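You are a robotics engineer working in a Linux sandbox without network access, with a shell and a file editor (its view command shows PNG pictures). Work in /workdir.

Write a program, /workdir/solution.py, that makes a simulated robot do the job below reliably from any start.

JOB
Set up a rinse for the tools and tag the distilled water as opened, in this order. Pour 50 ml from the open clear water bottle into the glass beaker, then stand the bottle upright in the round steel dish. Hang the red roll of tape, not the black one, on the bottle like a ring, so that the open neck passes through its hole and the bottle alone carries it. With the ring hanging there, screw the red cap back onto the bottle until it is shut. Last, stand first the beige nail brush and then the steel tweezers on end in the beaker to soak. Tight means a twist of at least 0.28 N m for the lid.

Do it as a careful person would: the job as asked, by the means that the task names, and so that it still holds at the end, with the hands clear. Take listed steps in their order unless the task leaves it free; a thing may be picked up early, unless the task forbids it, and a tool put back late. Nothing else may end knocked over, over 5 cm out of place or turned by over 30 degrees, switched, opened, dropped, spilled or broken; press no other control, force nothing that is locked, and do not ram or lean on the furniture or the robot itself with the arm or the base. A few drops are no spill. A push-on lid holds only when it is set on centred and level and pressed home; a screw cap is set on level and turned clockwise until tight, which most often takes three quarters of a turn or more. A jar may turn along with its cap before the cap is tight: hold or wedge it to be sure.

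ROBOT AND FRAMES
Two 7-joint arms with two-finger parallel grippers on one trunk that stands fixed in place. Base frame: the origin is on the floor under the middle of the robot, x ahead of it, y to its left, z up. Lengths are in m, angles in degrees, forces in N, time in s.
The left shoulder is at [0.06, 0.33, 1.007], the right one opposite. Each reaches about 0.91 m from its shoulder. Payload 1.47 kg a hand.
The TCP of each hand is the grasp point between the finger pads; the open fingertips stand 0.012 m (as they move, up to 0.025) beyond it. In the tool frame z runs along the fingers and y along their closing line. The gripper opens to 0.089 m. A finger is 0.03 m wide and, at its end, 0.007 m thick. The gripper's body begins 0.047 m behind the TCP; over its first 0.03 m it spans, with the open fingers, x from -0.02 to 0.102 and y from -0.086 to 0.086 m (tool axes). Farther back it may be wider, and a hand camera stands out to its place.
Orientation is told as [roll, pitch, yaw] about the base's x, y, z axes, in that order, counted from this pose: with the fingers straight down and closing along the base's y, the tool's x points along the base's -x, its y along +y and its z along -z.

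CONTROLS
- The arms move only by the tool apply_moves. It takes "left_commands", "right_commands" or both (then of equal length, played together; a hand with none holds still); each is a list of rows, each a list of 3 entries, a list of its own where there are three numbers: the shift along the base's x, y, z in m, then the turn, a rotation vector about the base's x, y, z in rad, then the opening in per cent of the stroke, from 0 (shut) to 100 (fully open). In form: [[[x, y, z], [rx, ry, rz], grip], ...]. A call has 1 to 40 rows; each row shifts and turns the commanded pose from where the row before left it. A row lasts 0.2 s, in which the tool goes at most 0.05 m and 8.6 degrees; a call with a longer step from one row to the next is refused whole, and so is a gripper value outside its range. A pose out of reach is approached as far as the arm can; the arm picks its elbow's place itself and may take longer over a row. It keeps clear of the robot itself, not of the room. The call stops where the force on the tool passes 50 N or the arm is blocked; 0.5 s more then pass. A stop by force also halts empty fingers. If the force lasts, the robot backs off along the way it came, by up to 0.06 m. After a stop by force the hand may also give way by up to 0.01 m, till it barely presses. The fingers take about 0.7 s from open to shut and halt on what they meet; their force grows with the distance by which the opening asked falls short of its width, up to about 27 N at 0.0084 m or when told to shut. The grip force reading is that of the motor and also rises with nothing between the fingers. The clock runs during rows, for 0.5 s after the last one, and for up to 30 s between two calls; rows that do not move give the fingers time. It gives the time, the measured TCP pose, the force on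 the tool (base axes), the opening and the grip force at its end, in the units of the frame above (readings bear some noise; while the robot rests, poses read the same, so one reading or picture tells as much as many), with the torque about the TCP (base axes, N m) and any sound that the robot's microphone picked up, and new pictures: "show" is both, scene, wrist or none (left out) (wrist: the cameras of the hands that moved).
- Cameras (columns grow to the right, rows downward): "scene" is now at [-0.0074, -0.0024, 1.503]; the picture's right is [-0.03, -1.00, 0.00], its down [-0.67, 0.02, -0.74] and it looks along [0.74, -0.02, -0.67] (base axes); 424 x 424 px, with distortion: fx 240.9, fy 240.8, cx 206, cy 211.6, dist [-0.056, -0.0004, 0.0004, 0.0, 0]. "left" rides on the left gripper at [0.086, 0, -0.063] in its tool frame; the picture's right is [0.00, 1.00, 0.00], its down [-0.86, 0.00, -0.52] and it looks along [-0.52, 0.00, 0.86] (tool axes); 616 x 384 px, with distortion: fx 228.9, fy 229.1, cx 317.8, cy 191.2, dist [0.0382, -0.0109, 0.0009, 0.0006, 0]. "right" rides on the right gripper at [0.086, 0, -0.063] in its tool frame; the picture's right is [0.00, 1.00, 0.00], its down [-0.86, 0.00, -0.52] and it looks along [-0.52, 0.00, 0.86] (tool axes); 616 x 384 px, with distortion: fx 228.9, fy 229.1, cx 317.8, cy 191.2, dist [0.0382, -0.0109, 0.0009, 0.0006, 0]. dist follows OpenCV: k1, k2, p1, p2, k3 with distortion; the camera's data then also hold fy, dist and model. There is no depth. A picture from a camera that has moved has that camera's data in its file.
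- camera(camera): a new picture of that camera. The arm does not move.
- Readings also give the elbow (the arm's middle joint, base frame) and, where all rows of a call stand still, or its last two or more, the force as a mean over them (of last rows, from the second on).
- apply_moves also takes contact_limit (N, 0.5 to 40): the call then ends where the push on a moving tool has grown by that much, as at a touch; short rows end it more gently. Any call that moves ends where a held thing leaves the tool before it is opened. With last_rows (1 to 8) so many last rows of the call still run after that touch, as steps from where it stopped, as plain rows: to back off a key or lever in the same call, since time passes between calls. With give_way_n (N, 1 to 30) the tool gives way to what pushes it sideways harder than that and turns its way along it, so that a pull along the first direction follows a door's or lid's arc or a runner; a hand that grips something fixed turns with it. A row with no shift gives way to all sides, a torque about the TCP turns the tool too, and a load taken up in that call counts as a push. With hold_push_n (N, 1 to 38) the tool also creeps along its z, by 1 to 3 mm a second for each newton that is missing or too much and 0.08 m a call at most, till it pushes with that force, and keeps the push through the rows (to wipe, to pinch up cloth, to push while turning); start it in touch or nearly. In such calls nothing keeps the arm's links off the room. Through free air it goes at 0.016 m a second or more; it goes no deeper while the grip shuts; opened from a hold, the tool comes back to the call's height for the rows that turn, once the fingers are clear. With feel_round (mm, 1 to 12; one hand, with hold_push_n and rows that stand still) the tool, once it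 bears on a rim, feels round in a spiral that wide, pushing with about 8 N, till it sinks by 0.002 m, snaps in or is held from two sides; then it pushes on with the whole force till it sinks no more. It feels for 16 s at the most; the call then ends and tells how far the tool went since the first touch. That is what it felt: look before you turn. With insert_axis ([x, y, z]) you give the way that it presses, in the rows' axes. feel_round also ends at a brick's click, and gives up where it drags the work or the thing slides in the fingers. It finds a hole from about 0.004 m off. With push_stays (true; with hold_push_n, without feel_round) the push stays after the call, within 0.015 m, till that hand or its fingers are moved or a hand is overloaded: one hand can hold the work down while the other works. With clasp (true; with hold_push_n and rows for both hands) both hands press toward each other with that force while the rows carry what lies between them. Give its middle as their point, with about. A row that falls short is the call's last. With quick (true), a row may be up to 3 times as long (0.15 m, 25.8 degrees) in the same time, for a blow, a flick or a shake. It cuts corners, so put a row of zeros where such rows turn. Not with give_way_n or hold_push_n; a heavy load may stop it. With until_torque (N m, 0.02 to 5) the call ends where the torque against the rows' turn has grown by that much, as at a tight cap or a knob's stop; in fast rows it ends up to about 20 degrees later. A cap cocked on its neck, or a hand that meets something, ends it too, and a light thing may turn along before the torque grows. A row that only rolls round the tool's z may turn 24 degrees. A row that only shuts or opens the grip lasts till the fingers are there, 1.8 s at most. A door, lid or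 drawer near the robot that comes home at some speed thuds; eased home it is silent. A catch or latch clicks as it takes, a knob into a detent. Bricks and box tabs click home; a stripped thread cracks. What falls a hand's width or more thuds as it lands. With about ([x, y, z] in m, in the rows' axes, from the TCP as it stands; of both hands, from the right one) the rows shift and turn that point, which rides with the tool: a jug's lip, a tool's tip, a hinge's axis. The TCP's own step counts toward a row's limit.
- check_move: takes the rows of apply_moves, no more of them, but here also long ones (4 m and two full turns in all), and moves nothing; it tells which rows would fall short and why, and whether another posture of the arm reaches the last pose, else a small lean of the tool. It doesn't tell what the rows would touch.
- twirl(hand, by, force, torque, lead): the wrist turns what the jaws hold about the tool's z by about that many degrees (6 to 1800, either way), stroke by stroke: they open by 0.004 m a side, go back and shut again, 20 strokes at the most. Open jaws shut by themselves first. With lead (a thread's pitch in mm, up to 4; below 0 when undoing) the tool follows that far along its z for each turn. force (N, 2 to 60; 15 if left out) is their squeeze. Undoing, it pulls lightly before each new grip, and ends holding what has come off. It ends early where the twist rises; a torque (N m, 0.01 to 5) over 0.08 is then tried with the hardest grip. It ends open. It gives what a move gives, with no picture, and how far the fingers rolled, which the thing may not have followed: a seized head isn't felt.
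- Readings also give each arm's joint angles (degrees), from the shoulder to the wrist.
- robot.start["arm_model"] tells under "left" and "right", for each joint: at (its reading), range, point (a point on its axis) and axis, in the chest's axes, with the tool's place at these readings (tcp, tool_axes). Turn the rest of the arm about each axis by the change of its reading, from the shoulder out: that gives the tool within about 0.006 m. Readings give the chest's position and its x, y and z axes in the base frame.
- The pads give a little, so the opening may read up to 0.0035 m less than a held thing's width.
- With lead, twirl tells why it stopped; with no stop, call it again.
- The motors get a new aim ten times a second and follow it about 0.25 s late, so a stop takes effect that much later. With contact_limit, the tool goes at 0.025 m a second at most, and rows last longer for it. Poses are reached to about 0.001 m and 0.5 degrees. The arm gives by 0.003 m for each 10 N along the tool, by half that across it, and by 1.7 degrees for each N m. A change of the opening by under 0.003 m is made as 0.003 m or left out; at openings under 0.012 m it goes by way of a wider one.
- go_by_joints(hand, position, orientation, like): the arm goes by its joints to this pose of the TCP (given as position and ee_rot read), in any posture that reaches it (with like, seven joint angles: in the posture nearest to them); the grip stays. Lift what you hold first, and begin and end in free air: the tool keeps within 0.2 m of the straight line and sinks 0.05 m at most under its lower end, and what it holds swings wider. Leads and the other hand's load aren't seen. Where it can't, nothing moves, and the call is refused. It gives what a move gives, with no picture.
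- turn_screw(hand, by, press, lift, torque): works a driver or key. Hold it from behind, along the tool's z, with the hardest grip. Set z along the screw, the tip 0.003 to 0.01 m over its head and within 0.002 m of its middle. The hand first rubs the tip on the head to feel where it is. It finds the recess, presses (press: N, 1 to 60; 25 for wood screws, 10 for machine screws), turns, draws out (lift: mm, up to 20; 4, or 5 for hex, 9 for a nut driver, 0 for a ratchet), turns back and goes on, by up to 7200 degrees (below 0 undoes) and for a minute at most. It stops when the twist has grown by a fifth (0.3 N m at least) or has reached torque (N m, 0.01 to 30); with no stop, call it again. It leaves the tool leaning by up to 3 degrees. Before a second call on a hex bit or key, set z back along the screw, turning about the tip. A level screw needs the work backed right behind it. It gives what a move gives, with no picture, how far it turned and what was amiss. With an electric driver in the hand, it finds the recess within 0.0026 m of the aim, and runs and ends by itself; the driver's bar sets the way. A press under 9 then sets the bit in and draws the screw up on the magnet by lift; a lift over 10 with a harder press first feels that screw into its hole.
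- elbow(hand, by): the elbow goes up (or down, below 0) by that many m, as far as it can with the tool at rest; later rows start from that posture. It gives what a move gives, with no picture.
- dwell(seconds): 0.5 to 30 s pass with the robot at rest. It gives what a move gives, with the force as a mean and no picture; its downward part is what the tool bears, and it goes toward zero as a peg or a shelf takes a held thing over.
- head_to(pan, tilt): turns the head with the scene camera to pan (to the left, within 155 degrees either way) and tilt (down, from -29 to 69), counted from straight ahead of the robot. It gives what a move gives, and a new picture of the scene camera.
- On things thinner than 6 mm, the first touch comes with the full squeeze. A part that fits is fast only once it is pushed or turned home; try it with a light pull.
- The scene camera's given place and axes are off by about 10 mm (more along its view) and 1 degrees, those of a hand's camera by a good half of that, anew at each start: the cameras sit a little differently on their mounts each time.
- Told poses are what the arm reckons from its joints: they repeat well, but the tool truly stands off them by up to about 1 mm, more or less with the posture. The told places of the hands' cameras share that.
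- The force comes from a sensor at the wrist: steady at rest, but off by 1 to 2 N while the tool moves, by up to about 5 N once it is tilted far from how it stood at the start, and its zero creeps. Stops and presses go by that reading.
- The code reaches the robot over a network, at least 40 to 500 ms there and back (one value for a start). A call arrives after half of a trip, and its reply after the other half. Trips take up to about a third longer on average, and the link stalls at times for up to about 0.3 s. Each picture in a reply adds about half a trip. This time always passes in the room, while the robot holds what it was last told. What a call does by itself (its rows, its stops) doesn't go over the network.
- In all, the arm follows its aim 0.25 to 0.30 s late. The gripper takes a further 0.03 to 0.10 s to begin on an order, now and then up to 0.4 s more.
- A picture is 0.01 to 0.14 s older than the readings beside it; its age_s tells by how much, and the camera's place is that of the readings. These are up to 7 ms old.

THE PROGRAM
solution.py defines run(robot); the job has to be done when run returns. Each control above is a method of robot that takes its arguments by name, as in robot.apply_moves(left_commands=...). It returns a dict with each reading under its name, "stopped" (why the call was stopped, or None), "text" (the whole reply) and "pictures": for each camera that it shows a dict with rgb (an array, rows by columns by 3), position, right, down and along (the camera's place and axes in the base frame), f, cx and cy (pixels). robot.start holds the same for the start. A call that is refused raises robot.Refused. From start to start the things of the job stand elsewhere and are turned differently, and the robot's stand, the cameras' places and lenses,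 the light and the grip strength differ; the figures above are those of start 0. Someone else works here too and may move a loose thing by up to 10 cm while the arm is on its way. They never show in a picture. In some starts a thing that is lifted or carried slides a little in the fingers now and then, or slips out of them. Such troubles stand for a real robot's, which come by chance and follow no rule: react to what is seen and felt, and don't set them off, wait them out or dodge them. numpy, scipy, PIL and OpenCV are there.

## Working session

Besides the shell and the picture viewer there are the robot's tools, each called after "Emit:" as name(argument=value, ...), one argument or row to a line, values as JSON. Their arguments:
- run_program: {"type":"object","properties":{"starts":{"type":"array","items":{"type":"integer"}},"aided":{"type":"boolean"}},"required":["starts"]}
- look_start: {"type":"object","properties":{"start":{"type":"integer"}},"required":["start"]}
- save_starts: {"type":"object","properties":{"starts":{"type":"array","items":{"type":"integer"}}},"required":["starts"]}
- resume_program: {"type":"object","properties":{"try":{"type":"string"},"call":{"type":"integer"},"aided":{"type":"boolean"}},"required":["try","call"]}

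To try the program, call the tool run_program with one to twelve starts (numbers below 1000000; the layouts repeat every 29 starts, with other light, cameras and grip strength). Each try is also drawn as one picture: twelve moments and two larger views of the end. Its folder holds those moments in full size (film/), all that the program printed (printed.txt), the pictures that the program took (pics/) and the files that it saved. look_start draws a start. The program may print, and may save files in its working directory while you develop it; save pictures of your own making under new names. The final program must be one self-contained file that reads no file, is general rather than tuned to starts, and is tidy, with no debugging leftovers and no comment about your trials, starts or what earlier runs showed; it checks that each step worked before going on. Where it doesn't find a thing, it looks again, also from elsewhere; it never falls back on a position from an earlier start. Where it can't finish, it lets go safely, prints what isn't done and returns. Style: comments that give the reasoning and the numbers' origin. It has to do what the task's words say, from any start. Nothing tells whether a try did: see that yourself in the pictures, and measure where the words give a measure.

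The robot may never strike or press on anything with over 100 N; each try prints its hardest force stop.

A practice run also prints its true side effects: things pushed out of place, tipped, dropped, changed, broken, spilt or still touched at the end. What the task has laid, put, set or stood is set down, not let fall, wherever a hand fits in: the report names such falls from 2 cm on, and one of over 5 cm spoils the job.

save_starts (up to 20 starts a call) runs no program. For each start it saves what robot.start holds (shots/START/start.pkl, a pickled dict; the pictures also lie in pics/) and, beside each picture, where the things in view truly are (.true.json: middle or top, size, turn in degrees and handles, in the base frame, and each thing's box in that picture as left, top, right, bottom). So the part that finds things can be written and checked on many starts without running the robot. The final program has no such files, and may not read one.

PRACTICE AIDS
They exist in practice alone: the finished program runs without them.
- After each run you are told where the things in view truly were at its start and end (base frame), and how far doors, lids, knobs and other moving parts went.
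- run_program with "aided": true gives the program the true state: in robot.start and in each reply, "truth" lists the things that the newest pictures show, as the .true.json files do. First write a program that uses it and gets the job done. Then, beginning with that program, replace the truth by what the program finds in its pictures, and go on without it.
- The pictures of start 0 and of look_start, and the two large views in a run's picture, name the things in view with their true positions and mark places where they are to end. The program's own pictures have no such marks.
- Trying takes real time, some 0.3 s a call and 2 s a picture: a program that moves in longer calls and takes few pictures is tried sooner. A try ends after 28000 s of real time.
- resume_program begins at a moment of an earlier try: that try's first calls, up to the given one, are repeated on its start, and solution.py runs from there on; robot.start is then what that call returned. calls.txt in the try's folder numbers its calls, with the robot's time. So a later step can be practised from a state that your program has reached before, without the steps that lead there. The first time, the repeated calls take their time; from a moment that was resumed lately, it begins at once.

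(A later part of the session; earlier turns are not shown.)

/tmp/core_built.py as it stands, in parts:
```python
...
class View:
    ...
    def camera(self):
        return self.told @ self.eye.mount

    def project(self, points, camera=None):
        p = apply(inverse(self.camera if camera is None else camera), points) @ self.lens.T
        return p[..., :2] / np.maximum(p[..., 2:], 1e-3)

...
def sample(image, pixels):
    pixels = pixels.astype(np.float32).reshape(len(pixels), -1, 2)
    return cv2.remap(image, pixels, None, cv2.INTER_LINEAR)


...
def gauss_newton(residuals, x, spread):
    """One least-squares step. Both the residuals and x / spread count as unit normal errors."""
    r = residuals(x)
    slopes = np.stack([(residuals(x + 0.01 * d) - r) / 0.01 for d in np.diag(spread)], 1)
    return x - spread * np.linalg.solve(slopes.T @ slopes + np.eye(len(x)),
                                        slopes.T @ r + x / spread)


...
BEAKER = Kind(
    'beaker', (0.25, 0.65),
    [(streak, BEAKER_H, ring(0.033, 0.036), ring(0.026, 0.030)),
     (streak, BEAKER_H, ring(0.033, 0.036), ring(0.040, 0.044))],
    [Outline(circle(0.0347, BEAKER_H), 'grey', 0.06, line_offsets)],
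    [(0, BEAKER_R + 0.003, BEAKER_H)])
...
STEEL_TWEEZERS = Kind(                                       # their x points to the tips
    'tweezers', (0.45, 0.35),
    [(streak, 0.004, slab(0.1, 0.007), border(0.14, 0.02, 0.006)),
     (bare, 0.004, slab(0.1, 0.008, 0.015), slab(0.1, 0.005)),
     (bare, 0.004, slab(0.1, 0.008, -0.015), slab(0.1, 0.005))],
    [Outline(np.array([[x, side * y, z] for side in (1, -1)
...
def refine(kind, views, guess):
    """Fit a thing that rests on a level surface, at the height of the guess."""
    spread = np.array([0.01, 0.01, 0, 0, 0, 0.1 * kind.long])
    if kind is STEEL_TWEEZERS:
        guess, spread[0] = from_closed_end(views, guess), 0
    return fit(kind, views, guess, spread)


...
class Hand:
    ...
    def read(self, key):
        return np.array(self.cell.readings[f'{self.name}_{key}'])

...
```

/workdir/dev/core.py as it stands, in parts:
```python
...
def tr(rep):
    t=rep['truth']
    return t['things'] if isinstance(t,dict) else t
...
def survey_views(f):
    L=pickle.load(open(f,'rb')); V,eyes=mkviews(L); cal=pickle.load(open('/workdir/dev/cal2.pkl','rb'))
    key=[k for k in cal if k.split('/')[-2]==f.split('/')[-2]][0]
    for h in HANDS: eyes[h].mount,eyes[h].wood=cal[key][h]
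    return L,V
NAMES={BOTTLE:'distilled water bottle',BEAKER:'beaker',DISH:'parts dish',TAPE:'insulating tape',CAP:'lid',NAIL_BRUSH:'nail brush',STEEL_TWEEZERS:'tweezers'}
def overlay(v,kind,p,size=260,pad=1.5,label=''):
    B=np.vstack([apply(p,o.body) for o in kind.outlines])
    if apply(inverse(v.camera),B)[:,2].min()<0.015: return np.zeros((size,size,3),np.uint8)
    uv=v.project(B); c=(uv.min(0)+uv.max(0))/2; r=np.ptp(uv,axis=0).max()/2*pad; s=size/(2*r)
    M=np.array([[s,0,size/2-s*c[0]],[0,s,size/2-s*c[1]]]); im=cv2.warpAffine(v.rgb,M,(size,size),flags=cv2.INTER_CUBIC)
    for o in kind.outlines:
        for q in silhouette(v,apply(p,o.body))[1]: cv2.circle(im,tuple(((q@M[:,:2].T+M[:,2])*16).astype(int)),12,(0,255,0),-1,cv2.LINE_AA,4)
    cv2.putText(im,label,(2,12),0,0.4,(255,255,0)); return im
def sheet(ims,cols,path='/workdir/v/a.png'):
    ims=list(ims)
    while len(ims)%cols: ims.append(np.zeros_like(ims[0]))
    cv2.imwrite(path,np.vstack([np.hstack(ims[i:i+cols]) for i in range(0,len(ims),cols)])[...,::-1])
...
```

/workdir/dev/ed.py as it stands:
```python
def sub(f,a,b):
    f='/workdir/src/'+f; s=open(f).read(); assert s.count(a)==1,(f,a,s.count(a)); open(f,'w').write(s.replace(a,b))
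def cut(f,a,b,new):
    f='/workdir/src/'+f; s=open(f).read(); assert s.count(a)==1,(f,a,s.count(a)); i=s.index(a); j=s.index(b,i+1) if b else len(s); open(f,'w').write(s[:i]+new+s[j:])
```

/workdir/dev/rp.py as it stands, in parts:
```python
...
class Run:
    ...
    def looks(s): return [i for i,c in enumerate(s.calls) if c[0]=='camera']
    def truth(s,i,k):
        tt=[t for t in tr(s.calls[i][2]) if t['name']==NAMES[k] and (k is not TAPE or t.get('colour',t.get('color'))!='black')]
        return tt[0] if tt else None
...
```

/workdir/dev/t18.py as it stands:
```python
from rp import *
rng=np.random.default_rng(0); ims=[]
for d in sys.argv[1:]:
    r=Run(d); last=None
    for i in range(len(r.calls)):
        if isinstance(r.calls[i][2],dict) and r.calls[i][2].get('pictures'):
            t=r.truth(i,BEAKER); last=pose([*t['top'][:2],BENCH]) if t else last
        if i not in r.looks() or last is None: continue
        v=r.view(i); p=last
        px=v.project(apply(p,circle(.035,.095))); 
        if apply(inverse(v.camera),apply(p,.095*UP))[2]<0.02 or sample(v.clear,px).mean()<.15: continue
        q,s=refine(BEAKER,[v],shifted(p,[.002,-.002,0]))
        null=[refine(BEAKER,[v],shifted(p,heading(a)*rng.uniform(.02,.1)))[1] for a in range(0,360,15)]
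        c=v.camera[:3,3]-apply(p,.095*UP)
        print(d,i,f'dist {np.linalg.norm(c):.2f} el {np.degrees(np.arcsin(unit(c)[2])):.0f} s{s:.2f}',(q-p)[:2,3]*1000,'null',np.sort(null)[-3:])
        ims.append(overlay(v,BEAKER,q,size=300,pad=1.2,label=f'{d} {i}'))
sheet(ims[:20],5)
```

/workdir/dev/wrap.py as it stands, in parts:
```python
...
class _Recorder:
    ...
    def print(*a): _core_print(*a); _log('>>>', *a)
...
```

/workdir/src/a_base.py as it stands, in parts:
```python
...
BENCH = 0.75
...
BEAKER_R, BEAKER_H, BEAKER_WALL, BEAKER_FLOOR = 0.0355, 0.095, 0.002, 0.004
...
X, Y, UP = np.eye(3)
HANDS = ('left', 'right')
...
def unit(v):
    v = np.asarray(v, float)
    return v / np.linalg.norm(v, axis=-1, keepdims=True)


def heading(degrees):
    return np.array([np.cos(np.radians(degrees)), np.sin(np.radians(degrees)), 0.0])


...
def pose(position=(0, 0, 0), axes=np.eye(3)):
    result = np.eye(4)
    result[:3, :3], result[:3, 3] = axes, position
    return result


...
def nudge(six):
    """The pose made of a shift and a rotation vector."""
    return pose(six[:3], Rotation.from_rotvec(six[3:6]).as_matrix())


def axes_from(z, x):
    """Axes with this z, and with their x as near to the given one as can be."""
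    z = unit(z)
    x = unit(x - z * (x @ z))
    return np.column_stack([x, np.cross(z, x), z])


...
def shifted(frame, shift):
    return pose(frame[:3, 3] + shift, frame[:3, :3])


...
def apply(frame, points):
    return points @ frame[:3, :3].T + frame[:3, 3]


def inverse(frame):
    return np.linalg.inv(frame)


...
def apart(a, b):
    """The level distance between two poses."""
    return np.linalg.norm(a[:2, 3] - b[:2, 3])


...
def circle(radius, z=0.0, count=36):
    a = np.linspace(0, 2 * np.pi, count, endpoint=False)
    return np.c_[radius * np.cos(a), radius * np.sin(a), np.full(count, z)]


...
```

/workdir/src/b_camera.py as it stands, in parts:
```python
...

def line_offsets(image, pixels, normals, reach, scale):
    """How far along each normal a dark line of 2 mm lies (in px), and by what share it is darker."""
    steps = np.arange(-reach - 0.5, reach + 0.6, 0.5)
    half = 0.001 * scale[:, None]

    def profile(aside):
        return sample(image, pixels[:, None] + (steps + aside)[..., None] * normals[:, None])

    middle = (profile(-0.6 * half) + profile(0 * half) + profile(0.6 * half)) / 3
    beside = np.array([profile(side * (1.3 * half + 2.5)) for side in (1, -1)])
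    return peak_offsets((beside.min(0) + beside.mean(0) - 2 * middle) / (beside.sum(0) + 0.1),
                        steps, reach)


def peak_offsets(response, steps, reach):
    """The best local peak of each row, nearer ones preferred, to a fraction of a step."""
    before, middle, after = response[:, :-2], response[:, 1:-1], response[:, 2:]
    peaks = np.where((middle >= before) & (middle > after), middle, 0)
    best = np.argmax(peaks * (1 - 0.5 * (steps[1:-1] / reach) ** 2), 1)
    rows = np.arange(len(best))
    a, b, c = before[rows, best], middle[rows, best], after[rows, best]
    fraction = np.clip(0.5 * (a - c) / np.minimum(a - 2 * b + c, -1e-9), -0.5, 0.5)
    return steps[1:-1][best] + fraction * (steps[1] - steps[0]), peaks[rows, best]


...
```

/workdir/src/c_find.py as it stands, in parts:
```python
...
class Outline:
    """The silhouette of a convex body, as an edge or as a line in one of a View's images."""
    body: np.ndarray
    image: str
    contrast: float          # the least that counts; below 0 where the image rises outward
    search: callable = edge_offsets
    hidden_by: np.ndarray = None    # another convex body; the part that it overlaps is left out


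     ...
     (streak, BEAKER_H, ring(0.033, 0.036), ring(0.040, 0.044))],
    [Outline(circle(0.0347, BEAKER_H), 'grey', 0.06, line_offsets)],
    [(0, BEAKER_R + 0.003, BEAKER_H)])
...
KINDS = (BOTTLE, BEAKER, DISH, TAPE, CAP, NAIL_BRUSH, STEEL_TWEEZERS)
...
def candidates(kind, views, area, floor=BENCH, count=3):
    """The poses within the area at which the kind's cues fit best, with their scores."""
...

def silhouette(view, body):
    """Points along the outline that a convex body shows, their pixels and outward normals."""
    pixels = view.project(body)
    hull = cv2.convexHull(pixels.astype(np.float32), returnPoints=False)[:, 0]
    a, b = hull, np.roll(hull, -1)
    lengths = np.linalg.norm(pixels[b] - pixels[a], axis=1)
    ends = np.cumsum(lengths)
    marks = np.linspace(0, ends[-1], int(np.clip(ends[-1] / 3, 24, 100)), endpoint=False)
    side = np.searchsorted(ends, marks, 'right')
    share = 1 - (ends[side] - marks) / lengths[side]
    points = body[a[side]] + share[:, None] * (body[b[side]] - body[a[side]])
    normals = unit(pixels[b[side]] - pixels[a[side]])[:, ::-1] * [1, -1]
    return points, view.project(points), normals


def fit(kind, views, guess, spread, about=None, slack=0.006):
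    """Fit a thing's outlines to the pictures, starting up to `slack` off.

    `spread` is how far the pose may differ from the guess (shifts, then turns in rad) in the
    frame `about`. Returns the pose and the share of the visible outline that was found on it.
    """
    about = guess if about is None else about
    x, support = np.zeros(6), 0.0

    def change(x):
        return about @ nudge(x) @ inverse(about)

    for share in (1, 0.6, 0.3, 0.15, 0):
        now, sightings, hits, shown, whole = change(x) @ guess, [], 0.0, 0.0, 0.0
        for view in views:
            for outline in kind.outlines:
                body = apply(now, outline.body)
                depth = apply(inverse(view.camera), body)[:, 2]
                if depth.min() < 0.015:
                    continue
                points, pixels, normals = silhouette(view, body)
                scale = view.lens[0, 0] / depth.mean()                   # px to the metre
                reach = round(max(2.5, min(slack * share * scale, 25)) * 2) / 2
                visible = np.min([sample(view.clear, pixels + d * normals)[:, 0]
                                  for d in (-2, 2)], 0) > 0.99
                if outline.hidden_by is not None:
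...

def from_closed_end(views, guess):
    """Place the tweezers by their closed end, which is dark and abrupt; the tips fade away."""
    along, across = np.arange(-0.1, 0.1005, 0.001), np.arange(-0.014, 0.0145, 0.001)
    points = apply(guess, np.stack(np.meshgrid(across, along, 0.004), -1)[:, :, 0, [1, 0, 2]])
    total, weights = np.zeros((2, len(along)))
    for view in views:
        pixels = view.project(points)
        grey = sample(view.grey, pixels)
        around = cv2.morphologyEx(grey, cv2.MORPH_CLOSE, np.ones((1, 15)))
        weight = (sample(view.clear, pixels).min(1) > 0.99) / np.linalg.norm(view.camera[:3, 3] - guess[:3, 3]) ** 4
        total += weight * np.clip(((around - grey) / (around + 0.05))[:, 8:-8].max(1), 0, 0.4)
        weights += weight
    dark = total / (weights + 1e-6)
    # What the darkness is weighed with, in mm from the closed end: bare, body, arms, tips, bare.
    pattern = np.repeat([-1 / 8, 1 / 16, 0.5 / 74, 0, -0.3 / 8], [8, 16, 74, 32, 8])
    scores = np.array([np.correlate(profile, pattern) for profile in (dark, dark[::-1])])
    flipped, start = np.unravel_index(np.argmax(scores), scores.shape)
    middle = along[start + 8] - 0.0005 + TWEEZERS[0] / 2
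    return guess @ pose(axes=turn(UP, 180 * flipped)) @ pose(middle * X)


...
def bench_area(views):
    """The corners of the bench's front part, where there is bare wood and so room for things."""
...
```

View /workdir/v/a.png

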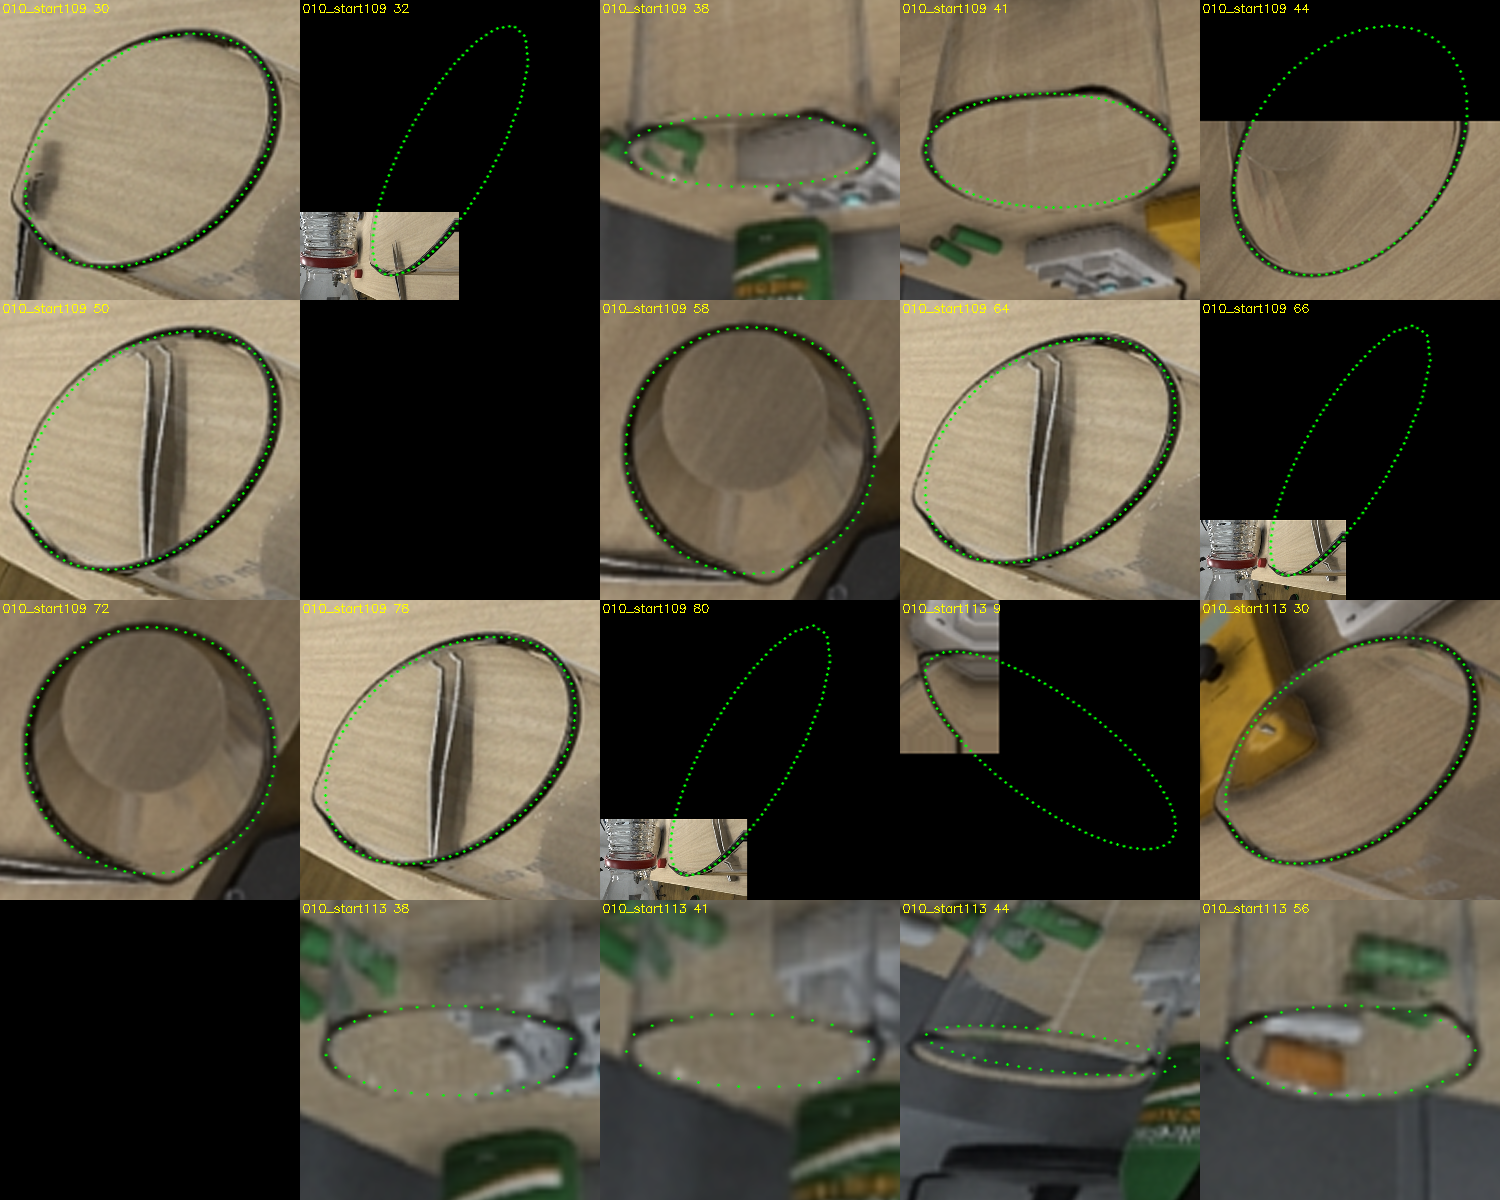

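```bash
cd /workdir/dev; export OMP_NUM_THREADS=1 OPENBLAS_NUM_THREADS=1
python3 - <<'E'
from ed import *
cut('c_find.py','def silhouette(view, body):','def from_closed_end','''def silhouette(view, body):
    """Points along the outline that a convex body shows, their pixels and outward normals."""
    # The outline is taken in a camera turned toward the body, as part of it may be out of view.
    eye = view.camera[:3, 3]
    local = (body - eye) @ axes_from(body.mean(0) - eye, view.camera[:3, 0])
    flat = view.lens[0, 0] * local[:, :2] / np.maximum(local[:, 2:], 0.005)
    a = cv2.convexHull(flat.astype(np.float32), returnPoints=False)[:, 0]
    b = np.roll(a, -1)
    lengths = np.linalg.norm(flat[b] - flat[a], axis=1)
    ends = np.cumsum(lengths)
    marks = np.linspace(0, ends[-1], int(np.clip(ends[-1] / 3, 24, 100)), endpoint=False)
    side = np.searchsorted(ends, marks, 'right')
    edges = body[b[side]] - body[a[side]]
    points = body[b[side]] - ((ends[side] - marks) / lengths[side])[:, None] * edges
    pixels = view.project(points)
    return points, pixels, unit(view.project(points + 0.01 * edges) - pixels)[:, ::-1] * [1, -1]


def sight(view, outline, place, slack):
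    """Look for an outline in a picture, up to `slack` from where it should be.

    Returns its visible points, the pixels found for them, their normals times the trust in each,
    and three amounts of outline: that found in its place, that visible, and all of it.
    """
    points, pixels, normals = silhouette(view, apply(place, outline.body))
    depth = apply(inverse(view.camera), points)[:, 2]
    visible = (depth > 0.02) & (np.min([sample(view.clear, pixels + d * normals)[:, 0]
                                        for d in (-2, 2)], 0) > 0.99)
    if outline.hidden_by is not None:
        hull = cv2.convexHull(view.project(apply(place, outline.hidden_by)).astype(np.float32))
        visible &= [cv2.pointPolygonTest(hull, tuple(p), False) < 0 for p in pixels]
    if not visible.any():
        return None
    whole, points, pixels, normals = len(points), points[visible], pixels[visible], normals[visible]
    scale = view.lens[0, 0] / depth[visible]                             # px to the metre
    reach = round(np.clip(max(slack, 0.002) * scale.mean(), 2.5, 25) * 2) / 2
    image = np.sign(outline.contrast, dtype=np.float32) * getattr(view, outline.image)
    offsets, strength = outline.search(image, pixels, normals, reach, scale)
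    found = strength > abs(outline.contrast)
    trust = found / np.sqrt(1 + (offsets / (0.35 * reach)) ** 2)
    hits = found & (abs(offsets) < np.maximum(1.5, 0.0012 * scale))
    return (points, pixels + offsets[:, None] * normals, normals * trust[:, None],
            scale.mean() * np.array([hits.sum(), len(hits), whole]))


def fit(kind, views, guess, spread, about=None, slack=0.006):
    """Fit a thing's outlines to the pictures, starting up to `slack` off.

    `spread` is how far the pose may differ from the guess (shifts, then turns in rad) in the
    frame `about`. Returns the pose and the share of the visible outline that was found on it.
    """
    about = guess if about is None else about
    x = np.zeros(6)

    def changed(x):
        return about @ nudge(x) @ inverse(about) @ guess

    for share in (1, 0.6, 0.3, 0.15, 0):
        now = changed(x)
        sightings = [(view, *seen) for view in views for outline in kind.outlines
                     for seen in [sight(view, outline, now, slack * share)] if seen]
        if not sightings:
            return guess, 0.0
        x = gauss_newton(lambda x: np.concatenate(
            [((view.project(apply(changed(x) @ inverse(now), points)) - target) * normals).sum(1)
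             for view, points, target, normals, _ in sightings]), x, np.maximum(spread, 1e-6))
    hits, shown, whole = np.array([seen[-1] for seen in sightings]).T
    return changed(x), hits.sum() / max(shown.sum(), 0.3 * whole.max())  # a glimpse counts less


''')
sub('c_find.py','circle(0.0347, BEAKER_H)','circle(0.0352, BEAKER_H)')
s=open('core.py').read()
s=s.replace("""    if apply(inverse(v.camera),B)[:,2].min()<0.015: return np.zeros((size,size,3),np.uint8)
    uv=v.project(B); c=""","""    uv=np.clip(v.project(B[apply(inverse(v.camera),B)[:,2]>0.015]),0,v.size)
    if not len(uv) or np.ptp(uv,axis=0).max()<3: return np.zeros((size,size,3),np.uint8)
    c=""").replace("for q in silhouette(v,apply(p,o.body))[1]: cv2","for q in np.clip(silhouette(v,apply(p,o.body))[1],-999,1999): cv2")
open('core.py','w').write(s)
E
sed -i "s/        if apply(inverse(v.camera),apply(p,.095\*UP))\[2\]<0.02 or/        if r.calls[i][1]['camera']=='left' or apply(inverse(v.camera),apply(p,.095*UP))[2]<0.02 or/" t18.py
python3 t18.py 010_start101 010_start113 010_start109
```

```text
010_start101 9 dist 0.29 el 64 s1.00 [-2.58  1.21] null [0.23 0.23 1.  ]
010_start101 11 dist 0.20 el 57 s0.79 [-2.59  0.27] null [0.33 0.35 0.38]
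010_start101 30 dist 0.21 el 38 s0.42 [-1.23  3.36] null [0.21 0.22 0.23]
010_start101 42 dist 0.21 el 38 s0.42 [-0.93  2.98] null [0.24 0.27 0.3 ]
010_start101 54 dist 0.21 el 38 s0.41 [-0.25  2.81] null [0.24 0.27 0.32]
010_start101 66 dist 0.21 el 38 s0.46 [-1.09  3.47] null [0.23 0.24 0.26]
010_start113 9 dist 0.41 el 40 s0.78 [ 0.56 -1.7 ] null [0.21 0.27 0.3 ]
010_start113 30 dist 0.20 el 44 s0.77 [1.42 0.8 ] null [0.24 0.26 0.3 ]
010_start113 32 dist 0.07 el 31 s0.70 [2.31 0.5 ] null [0.31 0.36 0.37]
010_start109 30 dist 0.20 el 42 s0.85 [1.62 1.41] null [0.2  0.27 0.3 ]
010_start109 32 dist 0.08 el 28 s0.69 [1.35 1.29] null [0.34 0.43 0.46]
010_start109 50 dist 0.20 el 42 s0.89 [1.53 1.08] null [0.19 0.24 0.33]
010_start109 52 dist 0.08 el 28 s0.60 [1.77 0.88] null [0.27 0.4  0.4 ]
010_start109 64 dist 0.19 el 43 s0.88 [1.37 1.23] null [0.29 0.33 0.35]
010_start109 66 dist 0.08 el 29 s0.60 [2.   0.54] null [0.23 0.28 0.29]
010_start109 78 dist 0.19 el 43 s0.84 [1.2  1.04] null [0.22 0.27 0.34]
010_start109 80 dist 0.08 el 29 s0.60 [1.82 0.99] null [0.27 0.35 0.39]
```

View /workdir/v/a.png

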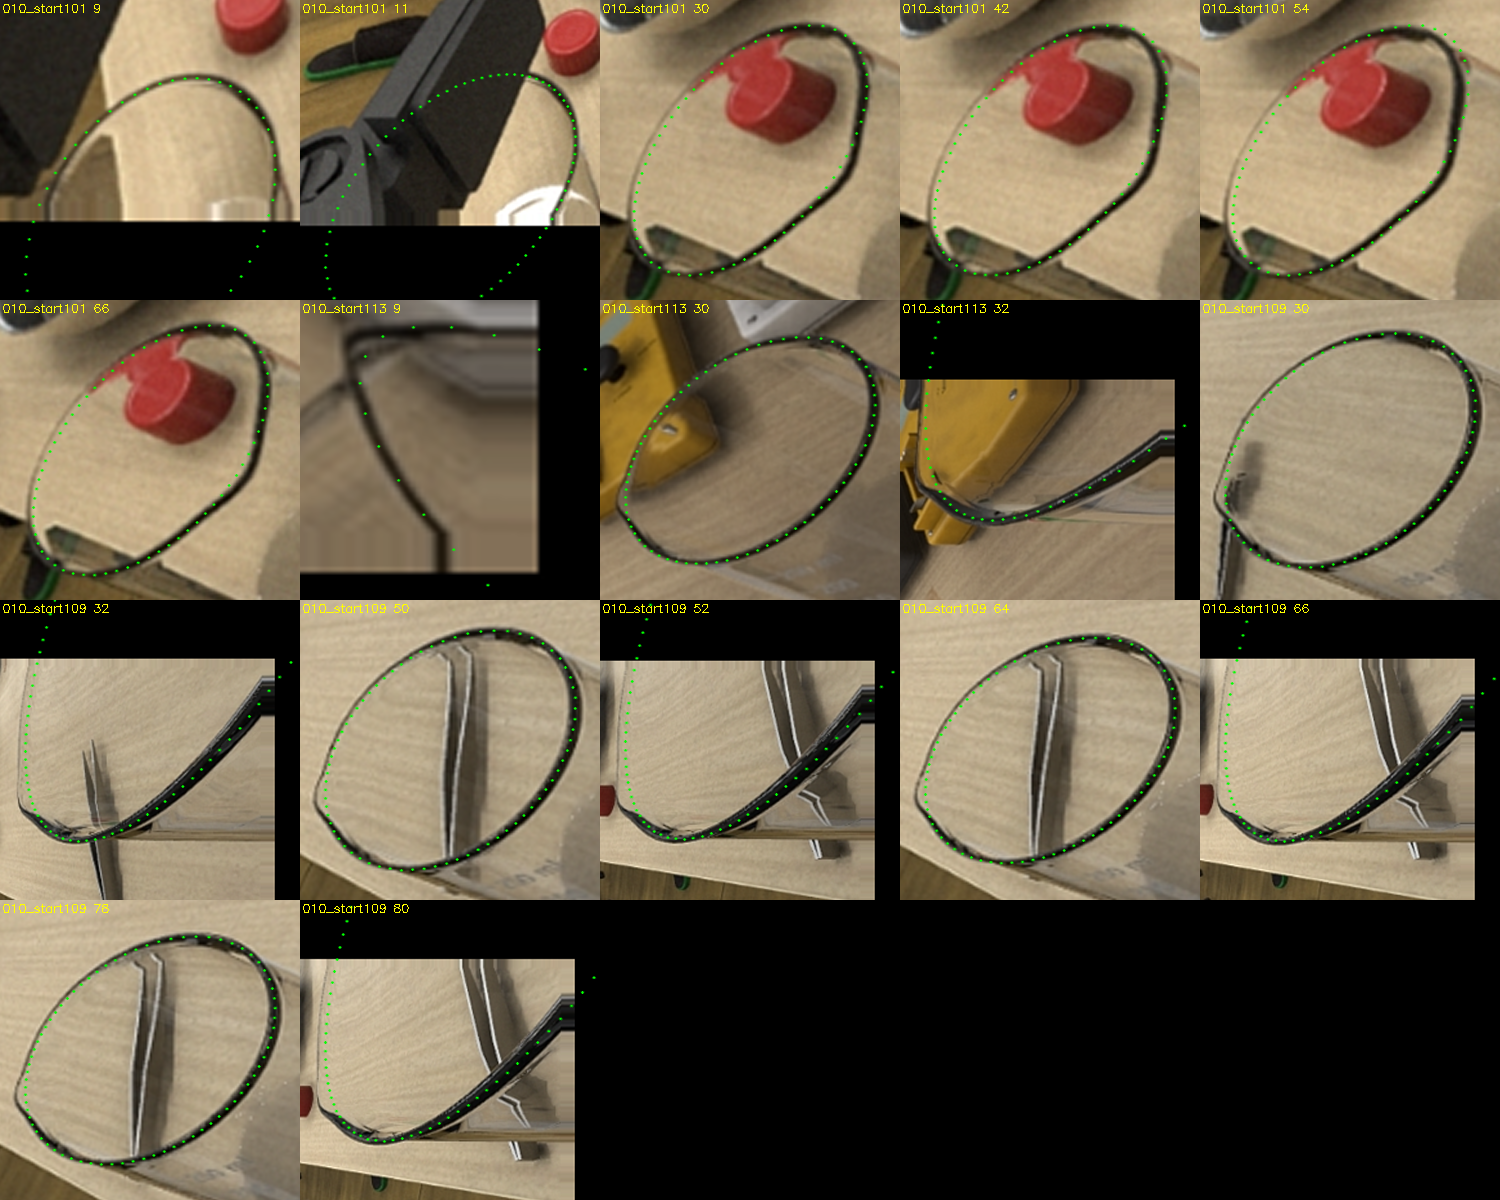

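```bash
cd /workdir/dev; export OMP_NUM_THREADS=1 OPENBLAS_NUM_THREADS=1
cat > t19.py <<'E'
from rp import *
import inspect
data=[]
for d in ['010_start101','010_start113','010_start109']:
    r=Run(d); last=None
    for i in range(len(r.calls)):
        if isinstance(r.calls[i][2],dict) and r.calls[i][2].get('pictures'):
            t=r.truth(i,BEAKER); last=pose([*t['top'][:2],BENCH]) if t else last
        if i not in r.looks() or last is None or i>55: continue
        v=r.view(i); p=last; c=v.camera[:3,3]-apply(p,.095*UP)
        if sample(v.clear,v.project(apply(p,circle(.035,.095)))).mean()<.25 or unit(c)[2]<.4 or apply(inverse(v.camera),apply(p,.095*UP))[2]<0.02: continue
        data.append((v,p))
src=inspect.getsource(C.sight)
for th,tol,R,H in [(.06,.0012,.0352,.095),(.15,.0012,.0352,.095),(.25,.0012,.0352,.095),(.15,.002,.0352,.095),(.25,.002,.0352,.095),(.25,.002,.0355,.0945),(.25,.002,.036,.0945),(.35,.002,.0355,.0945)]:
    exec(src.replace('0.0012',str(tol)),C.__dict__); BEAKER.outlines[0].contrast=th; BEAKER.outlines[0].body=circle(R,H); rng=np.random.default_rng(0)
    T=[];N=[];E=[]
    for v,p in data:
        q,s=refine(BEAKER,[v],shifted(p,[.002,-.002,0])); T.append(s); E.append(apart(p,q)*1000)
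        N.append(max(refine(BEAKER,[v],shifted(p,heading(a)*rng.uniform(.03,.1)))[1] for a in range(0,360,15)))
    print(th,tol,R,H,'\n T',np.array(T),'\n N',np.array(N),np.mean(E).round(2))
E
python3 t19.py
```

```text
0.06 0.0012 0.0352 0.095 
 T [1.   0.79 0.42 0.63 0.42 0.63 0.41 0.78 0.77 0.7  0.85 0.69 0.6  1.   0.89 0.6 ] 
 N [0.29 0.38 0.24 0.22 0.29 0.22 0.27 0.31 0.31 0.44 0.46 0.38 0.27 0.2  0.27 0.4 ] 2.11
0.15 0.0012 0.0352 0.095 
 T [0.95 0.79 0.38 0.63 0.54 0.63 0.42 0.78 0.73 0.67 0.79 0.61 0.59 1.   0.89 0.6 ] 
 N [0.24 0.32 0.47 0.18 0.47 0.18 0.17 0.38 0.2  0.31 0.26 0.27 0.25 0.42 0.27 0.31] 2.2
0.25 0.0012 0.0352 0.095 
 T [0.9  0.79 0.42 0.59 0.33 0.56 0.35 0.78 0.7  0.6  0.69 0.61 0.56 1.   0.73 0.6 ] 
 N [0.24 0.24 0.44 0.13 0.43 0.1  0.39 0.1  0.2  0.23 0.07 0.27 0.17 0.42 0.16 0.27] 2.09
0.15 0.002 0.0352 0.095 
 T [0.95 0.79 0.57 0.79 0.68 0.78 0.64 0.88 0.78 0.77 0.87 0.61 0.64 1.   0.94 0.6 ] 
 N [0.24 0.32 0.47 0.21 0.5  0.2  0.22 0.38 0.28 0.4  0.31 0.32 0.27 0.67 0.39 0.41] 2.2
0.25 0.002 0.0352 0.095 
 T [0.9  0.79 0.57 0.86 0.52 0.91 0.56 0.88 0.75 0.63 0.72 0.61 0.61 1.   0.77 0.6 ] 
 N [0.24 0.3  0.44 0.14 0.43 0.11 0.42 0.1  0.27 0.27 0.12 0.3  0.25 0.67 0.17 0.35] 2.09
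0.25 0.002 0.0355 0.0945 
 T [0.9  0.78 0.38 0.65 0.42 0.67 0.42 0.78 0.76 0.63 0.72 0.61 0.61 1.   0.76 0.6 ] 
 N [0.25 0.32 0.43 0.13 0.43 0.14 0.42 0.18 0.28 0.27 0.1  0.25 0.23 0.35 0.2  0.35] 2.55
0.25 0.002 0.036 0.0945 
 T [0.9  0.77 0.45 0.53 0.34 0.49 0.34 0.67 0.71 0.67 0.71 0.61 0.62 0.93 0.74 0.62] 
 N [0.23 0.26 0.43 0.13 0.42 0.14 0.44 0.1  0.27 0.27 0.12 0.33 0.22 0.28 0.16 0.34] 3.1
0.35 0.002 0.0355 0.0945 
 T [0.76 0.69 0.35 0.66 0.36 0.6  0.35 0.69 0.65 0.6  0.66 0.59 0.6  0.98 0.71 0.6 ] 
 N [0.17 0.26 0.4  0.13 0.4  0.11 0.39 0.06 0.27 0.23 0.11 0.23 0.13 0.33 0.17 0.28] 2.54
```

```bash
cd /workdir/dev; export OMP_NUM_THREADS=1 OPENBLAS_NUM_THREADS=1
python3 - <<'E'
from ed import *
sub('c_find.py',"'grey', 0.06, line_offsets)","'grey', 0.18, line_offsets, tolerance=0.002)")
sub('c_find.py',"    hidden_by: np.ndarray = None ","    tolerance: float = 0.0012\n    hidden_by: np.ndarray = None ")
sub('c_find.py',"np.maximum(1.5, 0.0012 * scale)","np.maximum(1.5, outline.tolerance * scale)")
E
cat > t12.py <<'E'
from rp import *
sets=[]
for f in sorted(glob.glob('/workdir/runs/006_*/log.pkl')):
    L,V=survey_views(f); sets.append((f.split('/')[-2],V[2:],[t for r in L for t in tr(r)]))
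for d in sorted(glob.glob('/workdir/runs/01[0-9]_*')):
    r=Run(d)
    if 'truth' in r.calls[1][2]: sets.append((d.split('/')[-1],[r.view(i,h) for i in range(1,5) for h in HANDS],[t for i in range(1,5) for t in tr(r.calls[i][2])]))
K=[k for k in KINDS if len(sys.argv)<2 or k.name in sys.argv[1:]]
R={k:[] for k in K}
for n,V,T in sets:
    area=bench_area(V)
    for k in K:
        P=[np.array(t.get('centre',t.get('top'))[:2]) for t in T if t['name']==NAMES[k]]
        tru,fal=(0,0,99),(0,0)
        for sc,g in candidates(k,V,area):
            p,s=refine(k,V,g); e=min(np.linalg.norm(p[:2,3]-q) for q in P)
            if e<0.012: tru=max(tru,(sc,s,e*1000))
            elif sc*s>fal[0]*fal[1]: fal=(sc,s)
        R[k].append(tru+fal)
for k in K: print(k.name,k.least); print(np.array(R[k]).T)
E
python3 t12.py
```

```text
Traceback (most recent call last):
  File "/workdir/dev/t12.py", line 16, in <module>
    p,s=refine(k,V,g); e=min(np.linalg.norm(p[:2,3]-q) for q in P)
                         ~~~^^^^^^^^^^^^^^^^^^^^^^^^^^^^^^^^^^^^^^
ValueError: min() iterable argument is empty
```

```bash
cd /workdir/dev; export OMP_NUM_THREADS=1 OPENBLAS_NUM_THREADS=1
sed -i "s/if t\['name'\]==NAMES\[k\]\]/if t['name'] in (NAMES[k],'lab '+NAMES[k])] or [np.zeros(2)]/" t12.py; python3 t12.py
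```

```text
bottle (0.17, 0.4)
[[0.52 0.33 0.43 0.27 0.33 0.41 0.41 0.49 0.53 0.44 0.45 0.5  0.49 0.37 0.36 0.51]
 [0.83 0.68 0.83 0.66 0.75 0.8  0.83 0.78 0.85 0.86 0.8  0.74 0.82 0.66 0.67 0.81]
 [1.29 2.21 1.6  2.34 1.77 1.65 1.81 1.45 2.54 1.91 2.31 2.63 2.61 1.64 2.84 1.53]
 [0.15 0.16 0.17 0.12 0.16 0.11 0.14 0.17 0.14 0.07 0.14 0.16 0.13 0.14 0.11 0.18]
 [0.1  0.16 0.13 0.09 0.1  0.12 0.15 0.14 0.11 0.07 0.13 0.14 0.16 0.12 0.13 0.16]]
beaker (0.25, 0.65)
[[0.55 0.61 0.53 0.48 0.56 0.69 0.51 0.72 0.7  0.6  0.58 0.57 0.63 0.77 0.55 0.54]
 [0.47 0.77 0.53 0.5  0.57 0.8  0.57 0.88 0.79 0.73 0.63 0.73 0.75 0.93 0.62 0.58]
 [1.15 1.94 0.44 1.67 0.73 2.12 1.99 0.99 1.65 1.83 0.66 0.86 1.29 1.41 2.73 1.82]
 [0.18 0.19 0.2  0.22 0.21 0.18 0.19 0.18 0.22 0.18 0.16 0.2  0.22 0.15 0.16 0.21]
 [0.45 0.51 0.22 0.33 0.26 0.42 0.43 0.3  0.32 0.42 0.2  0.53 0.41 0.32 0.37 0.22]]
dish (0.3, 0.55)
[[0.86 0.87 0.92 0.87 0.95 0.85 0.93 0.88 0.91 0.96 0.9  0.83 0.88 0.97 0.97 0.87]
 [0.84 0.9  0.92 0.88 0.96 0.9  0.93 0.85 0.94 0.97 0.89 0.86 0.84 0.96 0.95 0.87]
 [1.   2.03 0.66 1.77 1.89 0.48 2.38 1.42 1.79 0.84 0.39 1.15 2.41 1.33 1.46 0.82]
 [0.6  0.6  0.53 0.59 0.58 0.61 0.6  0.62 0.56 0.51 0.54 0.57 0.57 0.6  0.51 0.59]
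 [0.23 0.24 0.21 0.21 0.21 0.23 0.22 0.22 0.23 0.12 0.17 0.25 0.26 0.19 0.12 0.22]]
red tape (0.2, 0.55)
[[0.68 0.5  0.31 0.67 0.5  0.58 0.6  0.55 0.82 0.49 0.87 0.72 0.76 0.73 0.45 0.74]
 [0.98 0.94 0.99 0.98 0.99 0.97 0.91 0.99 1.   0.97 0.97 1.   1.   0.98 0.98 0.99]
 [0.72 1.62 2.03 2.   3.18 1.39 2.74 2.66 1.99 2.16 0.81 1.47 1.99 2.13 2.47 1.38]
 [0.2  0.2  0.2  0.2  0.19 0.18 0.14 0.19 0.17 0.14 0.19 0.19 0.17 0.21 0.16 0.19]
 [0.13 0.13 0.15 0.15 0.12 0.14 0.17 0.14 0.15 0.07 0.12 0.14 0.18 0.17 0.07 0.15]]
cap (0.35, 0.55)
[[0.77 0.65 0.75 0.65 0.78 0.73 0.69 0.79 0.77 0.62 0.81 0.79 0.77 0.71 0.64 0.75]
 [0.88 0.85 0.99 0.85 0.98 0.91 0.83 0.94 0.97 0.9  0.96 0.95 0.93 0.77 0.95 0.98]
 [0.76 1.4  1.03 1.6  1.06 1.36 2.07 0.51 1.6  1.63 1.64 1.62 2.16 1.83 2.28 1.79]
 [0.29 0.31 0.34 0.28 0.46 0.32 0.24 0.53 0.45 0.38 0.43 0.39 0.24 0.31 0.45 0.27]
 [0.28 0.27 0.2  0.28 0.25 0.26 0.27 0.26 0.22 0.23 0.19 0.17 0.32 0.27 0.25 0.25]]
nail brush (0.22, 0.65)
[[0.68 0.66 0.35 0.66 0.67 0.73 0.74 0.68 0.63 0.62 0.67 0.75 0.61 0.69 0.75 0.64]
 [0.96 0.95 0.98 0.92 0.94 0.97 0.96 0.97 0.94 0.91 0.94 0.98 0.95 1.   0.99 0.91]
 [0.91 2.19 1.28 0.65 1.   2.34 0.92 0.66 1.9  1.19 2.07 1.57 1.91 2.01 2.63 2.08]
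 [0.28 0.28 0.16 0.35 0.31 0.35 0.34 0.33 0.27 0.25 0.3  0.4  0.27 0.35 0.38 0.27]
 [0.46 0.43 0.47 0.54 0.39 0.55 0.52 0.45 0.48 0.28 0.4  0.44 0.42 0.53 0.5  0.45]]
tweezers (0.45, 0.35)
[[ 0.93  0.77  0.76  0.7   0.9   0.61  0.85  0.92  0.91  0.85  0.7   0.85  0.67  0.    0.78  0.94]
 [ 0.97  0.93  0.76  0.69  0.96  0.75  0.92  0.93  0.89  0.85  0.9   0.91  0.81  0.    0.89  0.98]
 [ 0.5   1.52  2.91  2.27  1.67  2.79  2.05  2.57  2.25  4.4   0.87  1.14  2.12 99.    1.42  2.69]
 [ 0.66  0.65  0.61  0.67  0.65  0.66  0.66  0.66  0.58  0.69  0.65  0.63  0.66  0.65  0.68  0.68]
 [ 0.54  0.54  0.46  0.53  0.47  0.55  0.43  0.5   0.43  0.58  0.5   0.54  0.54  0.61  0.51  0.49]]
```

```bash
cd /workdir/dev; export OMP_NUM_THREADS=1 OPENBLAS_NUM_THREADS=1
python3 - <<'E'
from ed import *
cut('b_camera.py','def line_offsets(','def peak_offsets(','''def line_offsets(image, pixels, normals, reach, scale):
    """How far along each normal a dark line of 2 mm lies (in px), and by what share it is darker."""
    steps = np.arange(-reach - 0.5, reach + 0.6, 0.5)
    half = 0.001 * scale[:, None]

    def profile(aside):
        return sample(image, pixels[:, None] + (steps + aside)[..., None] * normals[:, None])

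    middle = (profile(-0.6 * half) + profile(0 * half) + profile(0.6 * half)) / 3
    beside = np.array([profile(side * (1.3 * half + 2.5)) for side in (1, -1)])
    darker = (beside.min(0) + beside.mean(0) - 2 * middle) / (beside.sum(0) + 0.1)
    # The lens spreads a line over some 3 px, so a thinner one looks paler than it is.
    return peak_offsets(darker * np.clip(1.5 / half, 1, 2.5), steps, reach)


''')
E
python3 t12.py beaker; sed -i 's/    for k in K:\n        P/XX/; s/for sc,g in candidates(k,V,area):/for sc,g in candidates(k,V,np.minimum(area,[9,0.25]) if k.long else area):/' t12.py; python3 t12.py tweezers 'nail brush'
```

```text
beaker (0.25, 0.65)
[[0.55 0.61 0.53 0.48 0.56 0.69 0.51 0.72 0.7  0.6  0.58 0.57 0.63 0.77 0.55 0.54]
 [0.81 0.91 0.87 0.86 0.84 0.91 0.85 0.91 0.96 0.88 0.87 0.83 0.85 0.95 0.77 0.86]
 [0.75 1.96 0.81 1.71 0.81 2.1  1.87 0.97 1.72 1.82 0.64 0.82 1.43 1.4  2.82 1.58]
 [0.18 0.19 0.2  0.22 0.21 0.18 0.19 0.18 0.22 0.18 0.14 0.2  0.22 0.15 0.18 0.21]
 [0.56 0.6  0.51 0.52 0.5  0.49 0.56 0.56 0.57 0.5  0.29 0.64 0.71 0.44 0.49 0.48]]
nail brush (0.22, 0.65)
[[0.68 0.66 0.35 0.66 0.67 0.73 0.74 0.68 0.63 0.62 0.67 0.75 0.61 0.69 0.75 0.64]
 [0.96 0.95 0.98 0.92 0.94 0.97 0.96 0.97 0.94 0.91 0.94 0.98 0.95 1.   0.99 0.91]
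 [0.91 2.19 1.28 0.65 1.   2.34 0.92 0.66 1.9  1.19 2.07 1.57 1.91 2.01 2.63 2.08]
 [0.28 0.28 0.16 0.35 0.31 0.35 0.34 0.33 0.27 0.25 0.3  0.4  0.27 0.35 0.38 0.27]
 [0.46 0.43 0.47 0.54 0.39 0.55 0.52 0.45 0.48 0.28 0.4  0.44 0.42 0.53 0.5  0.45]]
tweezers (0.45, 0.35)
[[0.93 0.77 0.76 0.7  0.9  0.61 0.85 0.92 0.91 0.85 0.7  0.85 0.67 0.57 0.78 0.94]
 [0.97 0.93 0.76 0.69 0.96 0.75 0.92 0.93 0.89 0.85 0.9  0.91 0.81 0.7  0.89 0.98]
 [0.5  1.52 2.91 2.27 1.67 2.79 2.05 2.57 2.25 4.4  0.87 1.14 2.12 2.96 1.42 2.69]
 [0.54 0.58 0.47 0.48 0.54 0.56 0.57 0.57 0.51 0.54 0.43 0.51 0.46 0.56 0.59 0.57]
 [0.72 0.54 0.48 0.56 0.65 0.57 0.47 0.65 0.62 0.5  0.78 0.5  0.52 0.49 0.59 0.63]]
```

```bash
cd /workdir/dev; export OMP_NUM_THREADS=1 OPENBLAS_NUM_THREADS=1
cat > t20.py <<'E'
exec(open('t12.py').read().split('K=[k')[0])
ims=[]; k=STEEL_TWEEZERS
for n,V,T in sets:
    area=np.minimum(bench_area(V),[9,.25]); P=[np.array(t['centre'][:2]) for t in T if t['name']=='tweezers']
    c=[(sc*s,sc,s,p) for sc,g in candidates(k,V,area) for p,s in [refine(k,V,g)] if np.linalg.norm(p[:2,3]-P[0])>.012]
    m,sc,s,p=max(c,key=lambda c:c[0])
    v=min([v for v in V if sample(v.clear,v.project(p[None,:3,3]))[0,0]>.9],key=lambda v:np.linalg.norm(v.camera[:3,3]-p[:3,3]))
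    ims.append(overlay(v,k,p,size=250,pad=1.6,label=f'{n[4:]} {sc:.2f} {s:.2f} {p[:2,3]}'))
sheet(ims,6)
E
python3 t20.py
```

```text
(no output)
```

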